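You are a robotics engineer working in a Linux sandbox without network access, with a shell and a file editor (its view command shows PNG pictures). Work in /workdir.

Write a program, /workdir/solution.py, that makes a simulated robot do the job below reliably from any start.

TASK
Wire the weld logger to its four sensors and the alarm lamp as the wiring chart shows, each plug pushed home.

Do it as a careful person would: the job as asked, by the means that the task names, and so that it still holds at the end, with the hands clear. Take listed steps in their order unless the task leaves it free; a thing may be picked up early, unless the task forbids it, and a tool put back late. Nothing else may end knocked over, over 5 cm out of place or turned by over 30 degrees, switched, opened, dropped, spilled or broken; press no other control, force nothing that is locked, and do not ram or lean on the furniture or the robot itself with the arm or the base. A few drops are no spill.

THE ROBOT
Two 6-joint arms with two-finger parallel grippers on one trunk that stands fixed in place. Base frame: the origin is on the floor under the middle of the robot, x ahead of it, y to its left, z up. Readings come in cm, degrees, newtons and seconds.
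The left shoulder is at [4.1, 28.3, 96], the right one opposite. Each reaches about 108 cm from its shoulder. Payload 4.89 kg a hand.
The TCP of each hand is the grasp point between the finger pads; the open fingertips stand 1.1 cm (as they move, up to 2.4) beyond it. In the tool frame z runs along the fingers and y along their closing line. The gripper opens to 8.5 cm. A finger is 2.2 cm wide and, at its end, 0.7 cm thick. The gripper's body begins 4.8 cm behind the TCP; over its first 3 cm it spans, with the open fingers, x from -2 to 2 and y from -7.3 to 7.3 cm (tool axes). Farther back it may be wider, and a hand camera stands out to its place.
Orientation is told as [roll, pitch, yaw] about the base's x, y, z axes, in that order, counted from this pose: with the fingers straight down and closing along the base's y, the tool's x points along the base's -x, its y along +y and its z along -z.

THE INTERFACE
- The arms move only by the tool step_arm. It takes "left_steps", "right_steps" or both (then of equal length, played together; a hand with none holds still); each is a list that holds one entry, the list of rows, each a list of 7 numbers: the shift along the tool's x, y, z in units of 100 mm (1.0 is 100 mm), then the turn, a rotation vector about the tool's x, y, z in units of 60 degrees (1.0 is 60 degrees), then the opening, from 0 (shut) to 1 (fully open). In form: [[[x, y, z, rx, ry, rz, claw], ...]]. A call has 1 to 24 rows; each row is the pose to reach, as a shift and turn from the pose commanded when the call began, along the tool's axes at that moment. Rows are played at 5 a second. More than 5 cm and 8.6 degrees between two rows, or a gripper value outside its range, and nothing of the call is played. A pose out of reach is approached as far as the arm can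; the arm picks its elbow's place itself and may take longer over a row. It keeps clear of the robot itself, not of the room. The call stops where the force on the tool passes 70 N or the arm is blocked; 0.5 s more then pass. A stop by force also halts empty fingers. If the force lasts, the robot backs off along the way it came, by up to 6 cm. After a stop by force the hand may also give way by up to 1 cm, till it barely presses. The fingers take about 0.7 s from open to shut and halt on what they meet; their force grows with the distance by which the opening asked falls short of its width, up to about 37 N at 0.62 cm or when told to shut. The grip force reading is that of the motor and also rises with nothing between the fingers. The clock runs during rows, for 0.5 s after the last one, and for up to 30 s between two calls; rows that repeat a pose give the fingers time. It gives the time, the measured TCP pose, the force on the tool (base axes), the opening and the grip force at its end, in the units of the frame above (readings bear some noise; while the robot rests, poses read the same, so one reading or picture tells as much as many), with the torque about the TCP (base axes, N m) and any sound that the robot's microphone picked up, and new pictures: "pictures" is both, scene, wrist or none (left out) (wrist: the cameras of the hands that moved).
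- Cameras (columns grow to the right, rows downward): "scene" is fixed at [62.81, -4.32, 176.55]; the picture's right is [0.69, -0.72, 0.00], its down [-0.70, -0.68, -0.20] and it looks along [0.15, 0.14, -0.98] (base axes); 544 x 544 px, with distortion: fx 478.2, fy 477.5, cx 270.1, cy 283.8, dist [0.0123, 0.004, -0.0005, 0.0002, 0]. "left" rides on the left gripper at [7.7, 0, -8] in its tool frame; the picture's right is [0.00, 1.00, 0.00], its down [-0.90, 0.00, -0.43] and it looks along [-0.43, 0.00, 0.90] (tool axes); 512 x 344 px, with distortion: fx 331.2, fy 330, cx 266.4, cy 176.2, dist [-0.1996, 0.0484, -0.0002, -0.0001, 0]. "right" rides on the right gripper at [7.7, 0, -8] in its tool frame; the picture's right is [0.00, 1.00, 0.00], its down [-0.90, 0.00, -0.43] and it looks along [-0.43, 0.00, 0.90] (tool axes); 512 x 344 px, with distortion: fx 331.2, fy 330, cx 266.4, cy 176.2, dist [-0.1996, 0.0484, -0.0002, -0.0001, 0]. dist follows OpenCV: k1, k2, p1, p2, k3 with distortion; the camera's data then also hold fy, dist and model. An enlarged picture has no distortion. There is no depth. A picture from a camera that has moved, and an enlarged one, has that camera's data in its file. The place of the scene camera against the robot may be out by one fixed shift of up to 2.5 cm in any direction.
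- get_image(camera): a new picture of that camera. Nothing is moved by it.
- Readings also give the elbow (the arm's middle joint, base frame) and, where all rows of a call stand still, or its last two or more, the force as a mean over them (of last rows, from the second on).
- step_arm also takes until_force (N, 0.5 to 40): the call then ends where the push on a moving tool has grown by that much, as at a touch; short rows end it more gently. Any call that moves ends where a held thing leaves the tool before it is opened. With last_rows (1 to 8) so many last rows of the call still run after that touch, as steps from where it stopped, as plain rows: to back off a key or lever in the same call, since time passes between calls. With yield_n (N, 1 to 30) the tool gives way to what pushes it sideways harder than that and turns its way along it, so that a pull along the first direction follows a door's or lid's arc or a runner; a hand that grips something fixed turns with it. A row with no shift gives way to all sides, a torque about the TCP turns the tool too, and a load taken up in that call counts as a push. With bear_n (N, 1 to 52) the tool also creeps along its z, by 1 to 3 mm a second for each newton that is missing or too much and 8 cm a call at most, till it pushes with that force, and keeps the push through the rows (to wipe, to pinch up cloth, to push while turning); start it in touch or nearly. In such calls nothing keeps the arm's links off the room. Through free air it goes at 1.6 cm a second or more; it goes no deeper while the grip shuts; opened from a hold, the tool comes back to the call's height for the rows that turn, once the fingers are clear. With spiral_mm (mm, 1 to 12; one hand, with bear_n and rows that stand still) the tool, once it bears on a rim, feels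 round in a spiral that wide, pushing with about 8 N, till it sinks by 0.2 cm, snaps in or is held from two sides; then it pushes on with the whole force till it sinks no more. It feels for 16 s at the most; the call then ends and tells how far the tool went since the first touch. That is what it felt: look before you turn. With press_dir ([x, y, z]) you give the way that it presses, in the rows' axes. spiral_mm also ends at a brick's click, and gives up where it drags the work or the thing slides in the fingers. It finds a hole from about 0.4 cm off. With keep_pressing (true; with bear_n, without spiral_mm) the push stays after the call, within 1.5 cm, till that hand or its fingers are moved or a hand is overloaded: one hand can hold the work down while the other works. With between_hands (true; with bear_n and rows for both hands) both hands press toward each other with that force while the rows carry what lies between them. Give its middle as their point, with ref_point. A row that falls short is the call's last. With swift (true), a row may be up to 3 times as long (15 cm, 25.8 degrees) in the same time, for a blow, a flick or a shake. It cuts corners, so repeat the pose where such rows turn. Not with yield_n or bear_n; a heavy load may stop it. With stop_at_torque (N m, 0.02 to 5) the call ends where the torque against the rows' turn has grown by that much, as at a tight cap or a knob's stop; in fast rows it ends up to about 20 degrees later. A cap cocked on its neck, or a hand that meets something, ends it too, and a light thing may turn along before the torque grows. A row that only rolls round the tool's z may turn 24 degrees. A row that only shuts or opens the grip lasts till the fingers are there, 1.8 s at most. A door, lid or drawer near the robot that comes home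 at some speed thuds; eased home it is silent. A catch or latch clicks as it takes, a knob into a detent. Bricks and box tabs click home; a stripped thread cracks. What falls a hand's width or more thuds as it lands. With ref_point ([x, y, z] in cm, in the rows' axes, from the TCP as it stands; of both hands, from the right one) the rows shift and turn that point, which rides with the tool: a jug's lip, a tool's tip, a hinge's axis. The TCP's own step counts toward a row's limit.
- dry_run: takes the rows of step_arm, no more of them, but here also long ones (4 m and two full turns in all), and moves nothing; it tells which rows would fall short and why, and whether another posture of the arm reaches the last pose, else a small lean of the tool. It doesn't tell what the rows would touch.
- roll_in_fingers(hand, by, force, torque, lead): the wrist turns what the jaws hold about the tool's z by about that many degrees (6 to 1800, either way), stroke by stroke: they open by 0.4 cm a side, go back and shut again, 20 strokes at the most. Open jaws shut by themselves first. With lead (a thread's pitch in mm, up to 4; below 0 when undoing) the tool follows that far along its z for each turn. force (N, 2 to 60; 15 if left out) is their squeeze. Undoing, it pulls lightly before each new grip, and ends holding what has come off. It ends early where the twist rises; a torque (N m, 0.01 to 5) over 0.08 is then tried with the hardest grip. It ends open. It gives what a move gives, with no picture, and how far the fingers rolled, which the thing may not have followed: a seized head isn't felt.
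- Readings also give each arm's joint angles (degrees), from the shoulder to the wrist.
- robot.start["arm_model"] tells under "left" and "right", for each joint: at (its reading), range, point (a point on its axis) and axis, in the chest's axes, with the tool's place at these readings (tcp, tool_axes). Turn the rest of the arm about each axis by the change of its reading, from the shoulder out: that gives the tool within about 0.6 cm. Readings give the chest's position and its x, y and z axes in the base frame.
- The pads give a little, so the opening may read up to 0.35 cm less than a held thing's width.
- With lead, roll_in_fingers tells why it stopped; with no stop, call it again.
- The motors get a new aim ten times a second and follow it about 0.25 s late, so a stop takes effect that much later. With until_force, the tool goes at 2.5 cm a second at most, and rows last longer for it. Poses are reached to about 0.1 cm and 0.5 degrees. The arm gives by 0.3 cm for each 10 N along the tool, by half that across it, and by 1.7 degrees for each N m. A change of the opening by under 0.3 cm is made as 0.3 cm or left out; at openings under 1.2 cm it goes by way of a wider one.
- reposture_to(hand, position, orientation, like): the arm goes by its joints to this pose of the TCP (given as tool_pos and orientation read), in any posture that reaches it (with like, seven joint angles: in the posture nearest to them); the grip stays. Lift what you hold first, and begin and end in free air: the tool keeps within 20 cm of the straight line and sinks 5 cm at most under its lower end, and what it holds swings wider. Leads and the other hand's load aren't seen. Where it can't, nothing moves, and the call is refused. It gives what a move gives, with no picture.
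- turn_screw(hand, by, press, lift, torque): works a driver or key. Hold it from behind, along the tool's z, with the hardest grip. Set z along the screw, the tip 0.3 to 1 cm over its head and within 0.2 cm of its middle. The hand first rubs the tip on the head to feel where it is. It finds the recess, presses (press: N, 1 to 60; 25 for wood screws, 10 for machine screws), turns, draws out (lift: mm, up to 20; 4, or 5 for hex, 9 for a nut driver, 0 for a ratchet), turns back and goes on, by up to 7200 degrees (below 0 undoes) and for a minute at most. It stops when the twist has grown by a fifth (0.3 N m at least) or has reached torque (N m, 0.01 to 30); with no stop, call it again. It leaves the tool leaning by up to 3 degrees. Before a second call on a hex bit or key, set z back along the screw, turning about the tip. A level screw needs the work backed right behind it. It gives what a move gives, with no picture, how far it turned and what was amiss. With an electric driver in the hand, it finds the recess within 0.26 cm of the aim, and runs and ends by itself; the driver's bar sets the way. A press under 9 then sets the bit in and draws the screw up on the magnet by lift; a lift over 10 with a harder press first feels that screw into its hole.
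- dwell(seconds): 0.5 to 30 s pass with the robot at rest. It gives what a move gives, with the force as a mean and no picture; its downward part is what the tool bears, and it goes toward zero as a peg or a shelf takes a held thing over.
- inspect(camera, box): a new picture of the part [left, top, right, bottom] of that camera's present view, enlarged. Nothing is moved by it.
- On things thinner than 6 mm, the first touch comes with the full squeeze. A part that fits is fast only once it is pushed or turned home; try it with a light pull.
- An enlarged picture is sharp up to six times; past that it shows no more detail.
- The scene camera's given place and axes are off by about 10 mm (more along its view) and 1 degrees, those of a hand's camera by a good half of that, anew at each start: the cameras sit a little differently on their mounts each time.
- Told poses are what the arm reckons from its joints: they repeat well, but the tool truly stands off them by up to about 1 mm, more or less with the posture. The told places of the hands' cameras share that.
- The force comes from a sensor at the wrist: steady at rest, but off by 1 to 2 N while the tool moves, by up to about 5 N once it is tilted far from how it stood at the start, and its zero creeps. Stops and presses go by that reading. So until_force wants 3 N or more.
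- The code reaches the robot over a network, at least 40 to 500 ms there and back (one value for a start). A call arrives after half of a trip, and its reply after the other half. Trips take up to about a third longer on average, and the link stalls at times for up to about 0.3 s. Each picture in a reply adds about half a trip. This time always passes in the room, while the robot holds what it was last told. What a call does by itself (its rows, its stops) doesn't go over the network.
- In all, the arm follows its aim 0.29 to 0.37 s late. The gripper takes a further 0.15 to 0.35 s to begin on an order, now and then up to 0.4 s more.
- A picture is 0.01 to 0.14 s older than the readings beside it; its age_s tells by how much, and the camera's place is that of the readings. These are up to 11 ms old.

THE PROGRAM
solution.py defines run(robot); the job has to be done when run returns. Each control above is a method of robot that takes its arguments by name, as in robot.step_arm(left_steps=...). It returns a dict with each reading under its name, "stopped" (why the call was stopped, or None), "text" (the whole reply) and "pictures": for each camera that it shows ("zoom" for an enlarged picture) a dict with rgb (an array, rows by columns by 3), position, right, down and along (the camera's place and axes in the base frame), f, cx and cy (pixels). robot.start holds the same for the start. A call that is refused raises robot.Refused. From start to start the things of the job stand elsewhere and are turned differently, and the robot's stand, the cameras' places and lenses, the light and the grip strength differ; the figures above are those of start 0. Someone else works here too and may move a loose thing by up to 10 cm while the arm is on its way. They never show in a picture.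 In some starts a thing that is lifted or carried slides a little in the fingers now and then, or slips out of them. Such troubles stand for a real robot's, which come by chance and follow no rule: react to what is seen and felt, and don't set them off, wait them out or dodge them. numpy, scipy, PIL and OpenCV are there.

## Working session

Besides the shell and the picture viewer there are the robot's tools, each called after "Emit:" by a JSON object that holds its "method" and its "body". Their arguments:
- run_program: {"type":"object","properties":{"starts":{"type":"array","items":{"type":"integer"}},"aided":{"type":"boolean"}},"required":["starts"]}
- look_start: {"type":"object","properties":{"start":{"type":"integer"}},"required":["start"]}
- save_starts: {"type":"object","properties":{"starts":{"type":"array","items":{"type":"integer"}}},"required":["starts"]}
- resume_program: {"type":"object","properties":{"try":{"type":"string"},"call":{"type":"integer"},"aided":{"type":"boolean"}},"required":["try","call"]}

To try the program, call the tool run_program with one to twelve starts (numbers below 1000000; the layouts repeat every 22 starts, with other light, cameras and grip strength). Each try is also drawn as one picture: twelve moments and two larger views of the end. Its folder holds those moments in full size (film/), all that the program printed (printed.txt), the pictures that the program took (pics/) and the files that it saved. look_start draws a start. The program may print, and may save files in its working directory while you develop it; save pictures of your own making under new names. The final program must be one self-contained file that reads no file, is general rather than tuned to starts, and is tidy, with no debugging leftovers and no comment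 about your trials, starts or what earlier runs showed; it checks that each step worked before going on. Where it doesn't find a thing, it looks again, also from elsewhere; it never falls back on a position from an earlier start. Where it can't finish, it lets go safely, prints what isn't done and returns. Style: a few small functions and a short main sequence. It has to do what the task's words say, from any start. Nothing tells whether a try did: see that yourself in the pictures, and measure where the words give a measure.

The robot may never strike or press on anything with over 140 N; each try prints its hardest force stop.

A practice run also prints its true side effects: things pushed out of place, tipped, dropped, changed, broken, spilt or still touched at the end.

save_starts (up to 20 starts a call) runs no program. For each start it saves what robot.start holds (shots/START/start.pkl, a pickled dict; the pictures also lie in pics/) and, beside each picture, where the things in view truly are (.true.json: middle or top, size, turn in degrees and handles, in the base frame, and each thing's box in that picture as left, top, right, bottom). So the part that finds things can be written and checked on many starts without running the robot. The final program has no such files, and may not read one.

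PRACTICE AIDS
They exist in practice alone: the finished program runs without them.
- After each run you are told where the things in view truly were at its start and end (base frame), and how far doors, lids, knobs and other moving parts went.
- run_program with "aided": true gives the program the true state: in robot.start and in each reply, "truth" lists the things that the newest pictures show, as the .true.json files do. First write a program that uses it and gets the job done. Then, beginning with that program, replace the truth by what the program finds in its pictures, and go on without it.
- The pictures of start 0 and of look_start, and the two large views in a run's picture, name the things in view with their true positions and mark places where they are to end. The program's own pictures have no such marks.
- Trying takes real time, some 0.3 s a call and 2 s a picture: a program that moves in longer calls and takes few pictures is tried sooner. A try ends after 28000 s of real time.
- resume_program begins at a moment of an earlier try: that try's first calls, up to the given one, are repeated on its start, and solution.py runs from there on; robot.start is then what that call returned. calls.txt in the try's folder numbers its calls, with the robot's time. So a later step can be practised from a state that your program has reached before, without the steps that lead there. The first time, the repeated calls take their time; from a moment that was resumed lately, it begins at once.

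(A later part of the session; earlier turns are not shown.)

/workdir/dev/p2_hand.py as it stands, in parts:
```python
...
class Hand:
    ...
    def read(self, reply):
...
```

View /workdir/runs/035_start221/film.png

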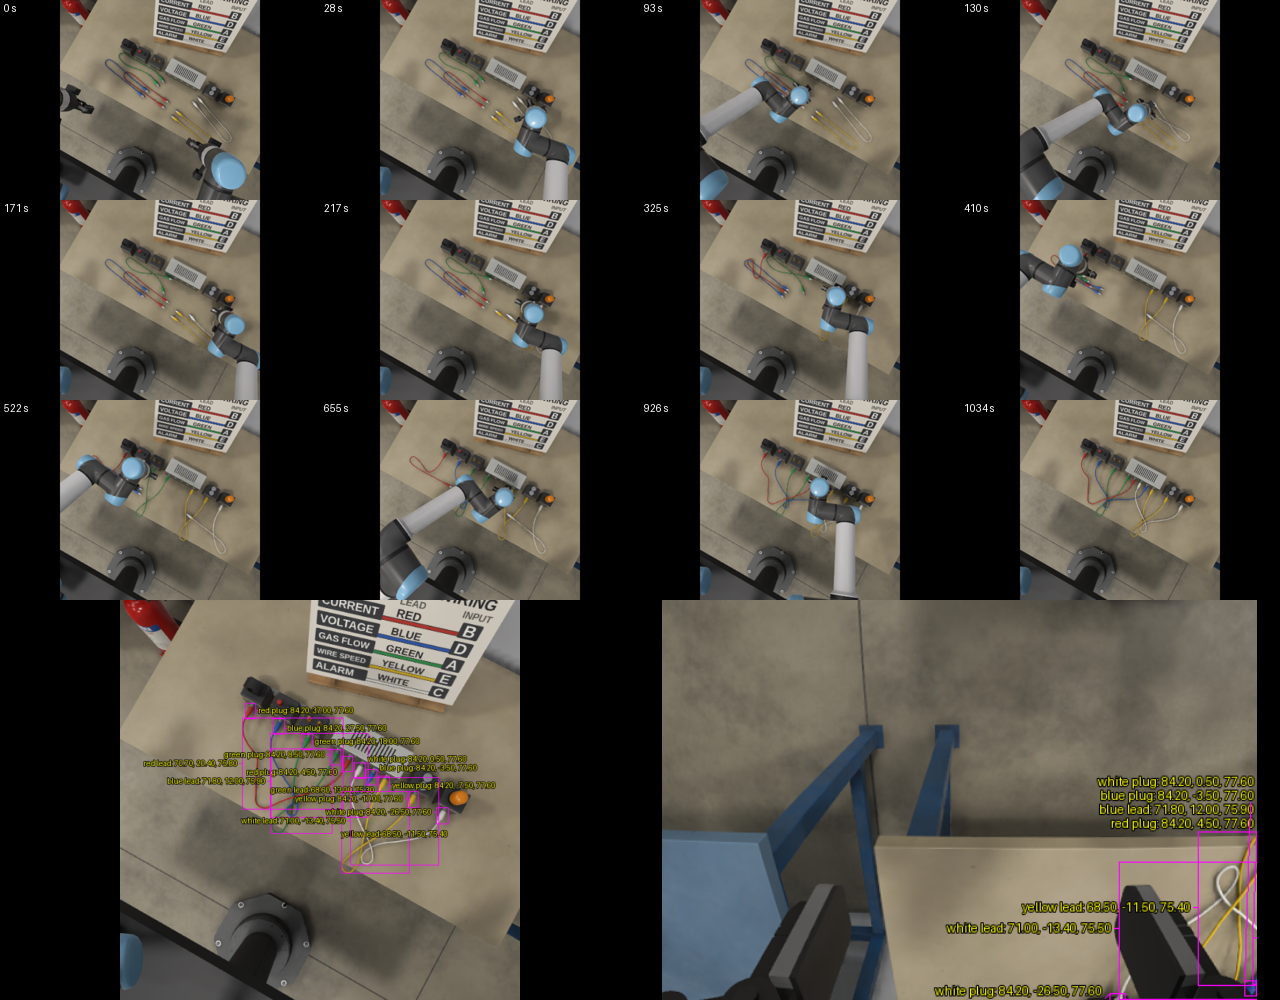

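```bash
cd /workdir; cp solution.py dev_034/solution_final.py; cat > solution.py <<'E'
def run(robot):
    print(robot.start.get("stopped")); print(robot.start["text"][:1500])
    for s in ("left", "right"):
        robot.get_image(camera=s)
E
```

```text
(no output)
```

Emit:
{"method": "resume_program", "body": {"try": "035_start221", "call": 173}}

```text
start 221: the program ran to its end; ended at 500 s after 2 calls; force stops 1, the hardest at 70 N; side effects: wm green lead a is still touched; picture: runs/036_start221/film.png
truly, at the start (base frame, cm): red lead middle [72.9, 20.2, 74.3]; red plug middle [68.5, 4.1, 74.7], turned 95.0 degrees; red plug middle [72.5, 3.6, 74.7], turned 117.0 degrees; blue lead middle [73.6, 33.7, 74.4]; blue plug middle [68.4, 17.9, 74.7], turned 125.0 degrees; blue plug middle [72.3, 17.1, 74.7], turned 164.0 degrees; green lead middle [82.9, 28.3, 74.3]; green plug middle [78.8, 13.2, 74.7], turned -12.0 degrees; green plug middle [82.4, 11.5, 74.7], turned -14.0 degrees; yellow lead middle [64.9, -23.1, 74.3]; yellow plug middle [65.7, -6.5, 74.7], turned 0.0 degrees; yellow plug middle [69.7, -7.2, 74.7], turned 55.0 degrees; white lead middle [74.7, -29.2, 74.3]; white plug middle [78.8, -13.2, 74.7], turned 14.0 degrees; white plug middle [82.5, -14.6, 74.7], turned -6.0 degrees
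truly, at the end (base frame, cm): red lead middle [72.3, 43.6, 74.9]; red plug middle [69.5, 26.9, 74.8], turned 22.0 degrees; red plug middle [84.2, 37.0, 77.6], turned -94.0 degrees; blue lead middle [70.3, 37.1, 74.4]; blue plug middle [68.5, 20.3, 74.8], turned 10.0 degrees; blue plug middle [71.3, 21.1, 74.8], turned 3.0 degrees; green lead middle [68.0, 18.9, 75.3]; green plug middle [79.6, 29.1, 74.8], turned -75.0 degrees; green plug middle [84.2, 8.5, 77.6], turned 91.0 degrees; yellow lead middle [68.7, -13.8, 75.4]; yellow plug middle [84.2, -17.0, 77.6], turned -82.0 degrees; yellow plug middle [84.2, -7.5, 77.6], turned 74.0 degrees; white lead middle [68.7, -30.9, 74.9]; white plug middle [84.2, -26.5, 77.6], turned 6.0 degrees; white plug middle [71.0, -14.0, 74.8], turned -10.0 degrees; wiring chart middle [114.3, 9.0, 91.4], turned -75.0 degrees
None
t: 499.6
left_tool_pos: [78.8, 29.37, 76.62]
left_orientation: [0.0, -11.9, -18.3]
left_force: [0.2, 0.8, 2.3]
left_mean force: [0.39, 0.93, 1.54]
left_moment: [-0.23, 0.09, -0.04]
left_width: 1.48
left_gripper_force: 38.0
left_joint angles: [-2.0, 45.1, 0.0, 89.8, 146.0, 85.9, -19.9]
left_elbow: [36.09, 42.32, 126.01]
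right_tool_pos: [42.02, -48.09, 103.97]
right_orientation: [0.4, 0.1, 0.0]
right_force: [0.3, 0.3, 0.1]
right_mean force: [0.37, 0.27, 0.23]
right_moment: [-0.03, 0.04, 0.02]
right_width: 8.5
right_gripper_force: 0.0
right_joint angles: [-31.2, -19.7, 0.0, 121.2, 101.2, 89.8, -31.3]
right_elbow: [-5.91, -34.0, 135.99]
left joints allow a turn about the tool's z of: [150.0, -190.0]
chest position: [-0.02, -0.01, 96.01]
chest axes: [[1.0, 0.0, 0.0001], [0.0, 1.0, 0.0], [-0.0001, 0.0, 1.0]]
stops so far: 1, the hardest at 70 N
```

Emit:
{"method": "resume_program", "body": {"try": "035_start221", "call": 134}}

```text
start 221: the program ran to its end; ended at 395 s after 2 calls; force stops 1, the hardest at 70 N; side effects: wm green lead a is still touched; picture: runs/037_start221/film.png
truly, at the start (base frame, cm): red lead middle [72.9, 20.2, 74.3]; red plug middle [68.5, 4.1, 74.7], turned 95.0 degrees; red plug middle [72.5, 3.6, 74.7], turned 117.0 degrees; blue lead middle [73.6, 33.7, 74.4]; blue plug middle [68.4, 17.9, 74.7], turned 125.0 degrees; blue plug middle [72.3, 17.1, 74.7], turned 164.0 degrees; green lead middle [82.9, 28.3, 74.3]; green plug middle [78.8, 13.2, 74.7], turned -12.0 degrees; green plug middle [82.4, 11.5, 74.7], turned -14.0 degrees; yellow lead middle [64.9, -23.1, 74.3]; yellow plug middle [65.7, -6.5, 74.7], turned 0.0 degrees; yellow plug middle [69.7, -7.2, 74.7], turned 55.0 degrees; white lead middle [74.7, -29.2, 74.3]; white plug middle [78.8, -13.2, 74.7], turned 14.0 degrees; white plug middle [82.5, -14.6, 74.7], turned -6.0 degrees
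truly, at the end (base frame, cm): red lead middle [72.5, 43.6, 74.9]; red plug middle [69.6, 26.9, 74.8], turned 3.0 degrees; red plug middle [84.2, 37.0, 77.6], turned -93.0 degrees; blue lead middle [70.1, 36.8, 74.4]; blue plug middle [68.6, 20.2, 74.8], turned 4.0 degrees; blue plug middle [71.4, 20.5, 74.8], turned 14.0 degrees; green lead middle [65.9, 46.5, 74.6]; green plug middle [72.4, 33.8, 75.0], turned -66.0 degrees; green plug middle [71.4, 29.5, 74.8], turned 5.0 degrees; yellow lead middle [68.7, -13.8, 75.4]; yellow plug middle [84.2, -17.0, 77.6], turned -82.0 degrees; yellow plug middle [84.2, -7.5, 77.6], turned 74.0 degrees; white lead middle [68.7, -30.9, 74.9]; white plug middle [84.2, -26.5, 77.6], turned 6.0 degrees; white plug middle [71.0, -14.0, 74.8], turned -10.0 degrees
stopped in row 1 (left hand): the force on the tool passed its limit at 70 N (the readings are from after the stop); the commanded pose is now the measured one
t: 394.3
left_tool_pos: [71.99, 33.04, 77.68]
left_orientation: [6.8, -8.0, 26.5]
left_force: [1.7, -0.2, 4.2]
left_mean force: [-3.16, 0.5, 6.34]
left_moment: [-0.22, -0.14, -0.02]
left_width: 3.35
left_gripper_force: 9.5
left_joint angles: [-0.3, 39.3, 0.0, 96.5, 140.1, 99.6, 26.3]
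left_elbow: [32.89, 41.52, 128.91]
right_tool_pos: [42.01, -48.05, 104.0]
right_orientation: [-0.2, 0.0, 0.2]
right_force: [-0.1, -0.1, 0.3]
right_mean force: [0.16, -0.36, 0.2]
right_moment: [0.03, -0.03, 0.01]
right_width: 8.5
right_gripper_force: 0.0
right_joint angles: [-30.9, -19.9, 0.0, 121.4, 101.6, 90.2, -31.1]
right_elbow: [-6.11, -34.0, 135.99]
left joints allow a turn about the tool's z of: [200.0, -140.0]
chest position: [-0.02, -0.02, 96.01]
chest axes: [[1.0, 0.0, 0.0001], [0.0, 1.0, 0.0001], [-0.0001, -0.0001, 1.0]]
stops so far: 1, the hardest at 70 N
stopped in row 1 (left hand): the force on the tool passed its limit at 70 N (the readings are from after the stop); the commanded pose is now the measured one
```

```bash
cd /workdir; cp dev_034/solution_final.py solution.py; ls runs/037_start221/pics | tail -8; ls runs/035_start221/pics | grep -E "^1[23]" | grep png | tr '\n' ' '; python3 - <<'E'
import cv2,glob,numpy as np
a=cv2.imread('/workdir/runs/035_start221/pics/130_left.png'); b=cv2.imread(sorted(glob.glob('/workdir/runs/037_start221/pics/*_left.png'))[-1])
cv2.imwrite('/workdir/v/a.png',cv2.resize(np.hstack([a,b]),None,fx=1.4,fy=1.4))
E
```

```text
167_left.json
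167_left.png
168_right.json
168_right.png
125_left.png 126_right.png 128_right.png 135_zoom.png [ WARN:0@0.008] global loadsave.cpp:275 findDecoder imread_('/workdir/runs/035_start221/pics/130_left.png'): can't open/read file: check file path/integrity
Traceback (most recent call last):
  File "<stdin>", line 3, in <module>
ValueError: all the input arrays must have same number of dimensions, but the array at index 0 has 1 dimension(s) and the array at index 1 has 3 dimension(s)
```

View /workdir/v/a.png

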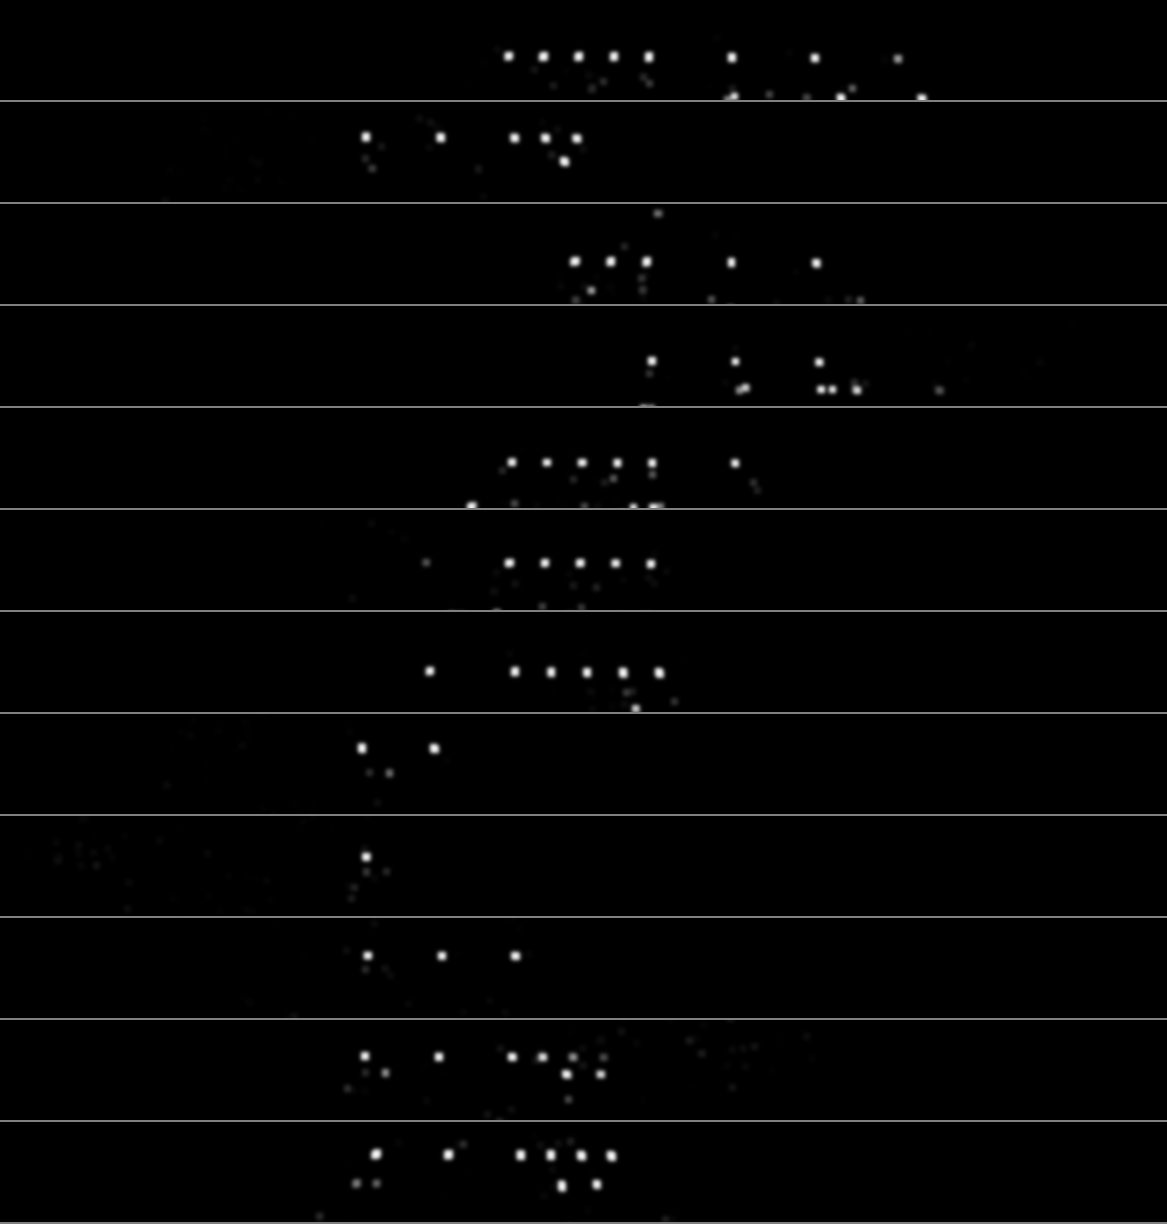

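```bash
cd /workdir; python3 - <<'E'
import cv2,glob,numpy as np
calls=[l.split() for l in open('/workdir/runs/035_start221/calls.txt')]
pc=[int(c[0]) for c in calls if c[3] in('get_image','inspect')]
fs=[f for f in sorted(glob.glob('/workdir/runs/035_start221/pics/*.png')) if '/000_' not in f]
print(len(pc),len(fs),fs[pc.index(130)])
a=cv2.imread(fs[pc.index(130)]); b=cv2.imread(sorted(glob.glob('/workdir/runs/037_start221/pics/*_left.png'))[-1])
cv2.imwrite('/workdir/v/a.png',cv2.resize(np.hstack([a,b]),None,fx=1.4,fy=1.4))
E
```

```text
96 96 /workdir/runs/035_start221/pics/160_left.png
```

View /workdir/v/a.png

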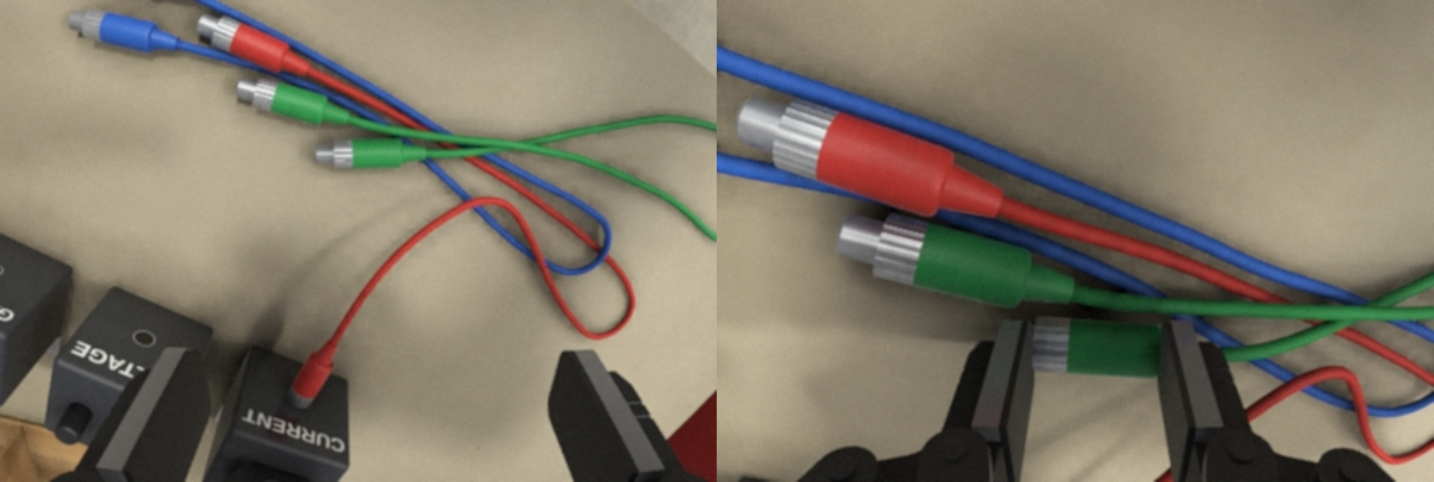

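```bash
cd /workdir; cat > dev/t_end2.py <<'E'
import sys,glob,pickle,re,numpy as np
rows=[]
for f in sorted(sum((glob.glob(f'/workdir/runs/{p}*/log.txt') for p in sys.argv[1:]),[])):
    run=f.split('/')[3]; L=open(f).read().splitlines(); d=pickle.load(open(f.replace('log.txt','rec.pkl'),'rb')); by={e['n']:e for e in d['rec']}
    for i,l in enumerate(L):
        m=re.search(r'\[(\d+) t\d+\] look_at_plug: Hold\(end (\w) (\w+) .*ang\[(.*)\] .* z(\S+) ->',l)
        if not m: continue
        n=int(m[1]); T=[]
        while by.get(n+1+len(T),{}).get('fn')=='take': T.append(by[n+1+len(T)]['r'])
        if len(T)<3: continue
        s='left' if m[2]=='l' else 'right'
        k=next((k for k,r in enumerate(T) if r[s+'_width']<5.5),None)
        if k is None: rows.append((9,0,0,0,run,n,0)); continue
        short=T[k-1][s+'_tool_pos'][2]-float(m[5]); lost=any('carry' in x and 'left the tool' in x for x in L[i:i+7])
        rows.append((round(short,2),T[k][s+'_width'],round(T[k][s+'_force'][2],1),round(T[k][s+'_tool_pos'][2]-T[k-1][s+'_tool_pos'][2],2),run,n,lost))
rows.sort()
for lo,hi in ((-1,0),(0,.05),(.05,.1),(.1,.2),(.2,.3),(.3,.4),(.4,.5),(.5,.8),(8,10)):
    B=[r for r in rows if lo<=r[0]<hi]
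    if B: print(lo,hi,len(B),'held',sum(3.95<r[1]<4.85 for r in B),'lost',sum(r[6] for r in B),'Fz max',max(r[2] for r in B))
for r in rows:
    if r[0]<9 and (r[0]>.2 or not 3.95<r[1]<4.85): print(r)
E
python3 dev/t_end2.py 025 027 028 031 032 033; python3 - <<'E'
import json,glob
E
```

```text
-1 0 72 held 69 lost 2 Fz max 12.1
0 0.05 80 held 79 lost 1 Fz max 12.9
0.05 0.1 25 held 22 lost 1 Fz max 8.2
0.1 0.2 1 held 1 lost 0 Fz max 9.2
0.2 0.3 2 held 1 lost 0 Fz max 8.9
8 10 2 held 0 lost 0 Fz max 0
(-0.08, 3.43, 12.1, 0.68, '027_start121', 167, False)
(-0.02, 3.47, 3.0, 0.39, '025_start109', 224, False)
(-0.01, 3.51, 1.2, 0.05, '028_start132', 474, False)
(0.02, 3.43, 12.9, 0.73, '033_start176', 41, False)
(0.06, 3.2, 1.0, 0.62, '028_start129', 217, False)
(0.06, 3.45, 1.2, 0.55, '033_start177', 210, False)
(0.08, 3.47, 4.7, 0.49, '032_start145', 211, False)
(0.2, 3.57, 8.9, 0.46, '025_start104', 195, False)
(0.28, 4.4, 3.3, 0.02, '031_start137', 166, False)
```

```bash
cd /workdir; cat > solution.py <<'E'
import numpy as np
def run(robot):
    r = robot.start
    print(r["left_tool_pos"], r["left_force"], r["left_width"])
    rows = [[0, 0, 0, 0, 0, 0, float(w) / 8.5] for w in np.linspace(6.4, 3.45, 8)[1:]]
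    r = robot.step_arm(left_steps=[rows + rows[-1:] * 4])
    print(r["t"] - robot.start["t"], r["stopped"], r["left_tool_pos"], r["left_force"], r["left_width"], r["left_gripper_force"])
E
```

```text
(no output)
```

Emit:
{"method": "resume_program", "body": {"try": "035_start221", "call": 133}}

```text
start 221: the program ran to its end; ended at 396 s after 1 calls; force stops 0; side effects: wm green lead a is still touched; picture: runs/038_start221/film.png
truly, at the start (base frame, cm): red lead middle [72.9, 20.2, 74.3]; red plug middle [68.5, 4.1, 74.7], turned 95.0 degrees; red plug middle [72.5, 3.6, 74.7], turned 117.0 degrees; blue lead middle [73.6, 33.7, 74.4]; blue plug middle [68.4, 17.9, 74.7], turned 125.0 degrees; blue plug middle [72.3, 17.1, 74.7], turned 164.0 degrees; green lead middle [82.9, 28.3, 74.3]; green plug middle [78.8, 13.2, 74.7], turned -12.0 degrees; green plug middle [82.4, 11.5, 74.7], turned -14.0 degrees; yellow lead middle [64.9, -23.1, 74.3]; yellow plug middle [65.7, -6.5, 74.7], turned 0.0 degrees; yellow plug middle [69.7, -7.2, 74.7], turned 55.0 degrees; white lead middle [74.7, -29.2, 74.3]; white plug middle [78.8, -13.2, 74.7], turned 14.0 degrees; white plug middle [82.5, -14.6, 74.7], turned -6.0 degrees
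truly, at the end (base frame, cm): red lead middle [72.5, 43.7, 74.9]; red plug middle [69.6, 26.9, 74.8], turned 6.0 degrees; red plug middle [84.2, 37.0, 77.6], turned -93.0 degrees; blue lead middle [70.2, 36.9, 74.3]; blue plug middle [68.5, 20.2, 74.8], turned 6.0 degrees; blue plug middle [71.4, 20.8, 74.8], turned 10.0 degrees; green lead middle [65.4, 46.9, 74.5]; green plug middle [72.2, 34.3, 74.8], turned -170.0 degrees; green plug middle [71.4, 30.0, 74.7], turned 9.0 degrees; yellow lead middle [68.7, -13.8, 75.4]; yellow plug middle [84.2, -17.0, 77.6], turned -82.0 degrees; yellow plug middle [84.2, -7.5, 77.6], turned 74.0 degrees; white lead middle [68.7, -30.9, 74.9]; white plug middle [84.2, -26.5, 77.6], turned 6.0 degrees; white plug middle [71.0, -14.0, 74.8], turned -10.0 degrees
[71.78, 33.26, 76.81] [-0.1, 1.3, -0.7] 6.44
4.199999999999989 None [71.88, 33.17, 76.98] [-0.2, 0.2, 2.8] 4.45 36.7
```

```bash
cd /workdir && cp dev_034/solution_final.py solution.py && md5sum solution.py && ls && cat dev/build.sh && cat dev/p2_hand.py
```

```text
c76141bc329982322d9acfc61d6e2fa1  solution.py
dev
dev_021
dev_034
dev_old
pics
runs
shots
solution.py
start0
v
cd /workdir
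if [ "$1" = final ]; then cat dev/p1_vision.py dev/p2_hand.py dev/p3_plan.py dev/p4_job.py > solution.py
else (cat dev/p1_vision.py dev/p2_hand.py dev/p3_plan.py dev/p4_job.py; echo "WRAP='$(cat dev/wrap.txt)'.split()"; cat dev/dbg.py) > solution.py; fi
python3 -c "import solution"


# ---------------------------------------------------------------- hands

FINGERS_DOWN = np.diag([-1.0, 1.0, -1.0])
FULL_OPENING = 8.5
TCP_TO_WRIST, WRIST_OFFSET, ARM_LENGTH = 24.2, 10.0, 79.5


def tool_axes(angles):
    """Columns x, y, z of the tool for (yaw, forward tilt of the fingers, sideways lean)."""
    yaw, tilt, lean = angles
    return Rotation.from_euler("yxz", [-tilt, lean, yaw], degrees=True).as_matrix() @ FINGERS_DOWN


def fingertip(opening):
    """How far the fingertips stand beyond the TCP: they swing on links."""
    return np.sqrt(5.75 ** 2 - (opening / 2 - 0.55) ** 2) - 3.36


class Hand:
    """One arm with its gripper and camera."""

    def __init__(self, robot, side):
        self.robot, self.side, self.sign = robot, side, 1 if side == "left" else -1
        self.mount, self.bench_hue, self.opening = np.zeros(6), None, FULL_OPENING
        self.angles, self.heard, self.other = np.zeros(3), "", None
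        self.read(robot.start)
        self.first_pose = self.place, self.axes

    def read(self, reply):
        self.heard += "".join(line for line in reply["text"].splitlines() if "heard" in line)
        self.place = np.array(reply[self.side + "_tool_pos"], float)
        self.width = reply[self.side + "_width"]
        turn = Rotation.from_euler("xyz", reply[self.side + "_orientation"], degrees=True)
        self.axes = turn.as_matrix() @ FINGERS_DOWN
        pitch, lean, yaw = turn.as_euler("yxz", degrees=True)
        yaw += 360 * round((self.angles[0] - yaw) / 360)
        self.angles = np.array([yaw, -pitch, lean])

    def path(self, stops, step):
        """Poses, a row apart, on straight lines through (place, angles) stops."""
        poses, last = [], np.r_[self.place, self.angles]
        for place, angles in stops:
            goal = np.r_[place, angles]
            count = max(np.linalg.norm((goal - last)[:3]) / step, np.abs(goal - last)[3:].sum() / 7.5)
            poses += [np.split(pose, 2) for pose in np.linspace(last, goal, int(count) + 2)[1:]]
            last = goal
        return poses

    def row(self, place, angles):
        turn = Rotation.from_matrix(self.axes.T @ tool_axes(angles)).as_rotvec(degrees=True)
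        shift = (place - self.place) @ self.axes
        return [*(shift / 10).tolist(), *(turn / 60).tolist(), self.opening / FULL_OPENING]

    def move(self, *stops, step=4.0, settle=1, other_to=None, **options):
        """Go through the stops, while the other hand may go to one too; False if it falls short."""
        paths = {self: self.path(stops, step)}
        if other_to:
            paths[self.other] = self.other.path([other_to], 4.0)
        length = max(map(len, paths.values())) + settle
        for first in range(0, length, 24):
            steps = {}
            for hand, poses in paths.items():
                poses = (poses + poses[-1:] * length)[first:min(first + 24, length)]
                steps[hand.side + "_steps"] = [[hand.row(*pose) for pose in poses]]
                hand.angles = poses[-1][1]
            try:
                reply = self.robot.step_arm(**steps, **options)
            except self.robot.Refused:  # the arm fell behind its path
                reply = {**self.robot.dwell(seconds=0.5), "stopped": True}
            self.read(reply)
            self.other.read(reply)
            if reply["stopped"] or "out of reach" in reply["text"]:
                return False
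        return True

    def shift(self, *shifts, **options):
        return self.move(*((self.place + by, self.angles) for by in shifts), **options)

    def grip(self, opening):
        self.opening = float(opening)
        self.shift(0, settle=5)

    def reach_to_spare(self, place, angles):
        """By how much the arm could reach farther than this pose with its elbow still bent."""
        shoulder = np.add(self.robot.start["chest position"],
                          self.robot.start["arm_model"][self.side]["point"][0])
        fingers = tool_axes(angles)[:, 2]
        wrist = place - fingers * TCP_TO_WRIST - shoulder
        wrist -= unit(np.cross(fingers, np.cross(UP, wrist))) * WRIST_OFFSET
        return ARM_LENGTH - np.linalg.norm(wrist)

    def wrist_yaw(self, yaw):
        """The yaw nearest to the given one that the wrist allows."""
        return self.sign * np.clip((self.sign * yaw + 192) % 360 - 192, -165, 140)

    def view(self):
        picture = self.robot.get_image(camera=self.side)["pictures"][self.side]
        pad = grid([-1.3, 1.3], np.add([-0.1, 1.2], self.width / 2), np.add([-4, 0.2], fingertip(self.width)))
        pads = [self.place + pad * (1, side, 1) @ self.axes.T for side in (-1, 1)]
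        return View(picture, self.mount, self.bench_hue, pads)

    def enlarged(self, point):
        """An enlarged view round a point."""
        picture, (place, axes) = self.robot.start["pictures"][self.side], self.first_pose
        pixel = View(picture, self.mount).project(place + axes @ ((point - self.place) @ self.axes))
        size, half = np.array(picture["rgb"].shape[1::-1]), np.array([120, 90])
        pixel = np.clip(pixel, half, size - half).astype(int)
        reply = self.robot.inspect(camera=self.side, box=np.r_[pixel - half, pixel + half].tolist())
        return View(reply["pictures"]["zoom"], self.mount, self.bench_hue)
```

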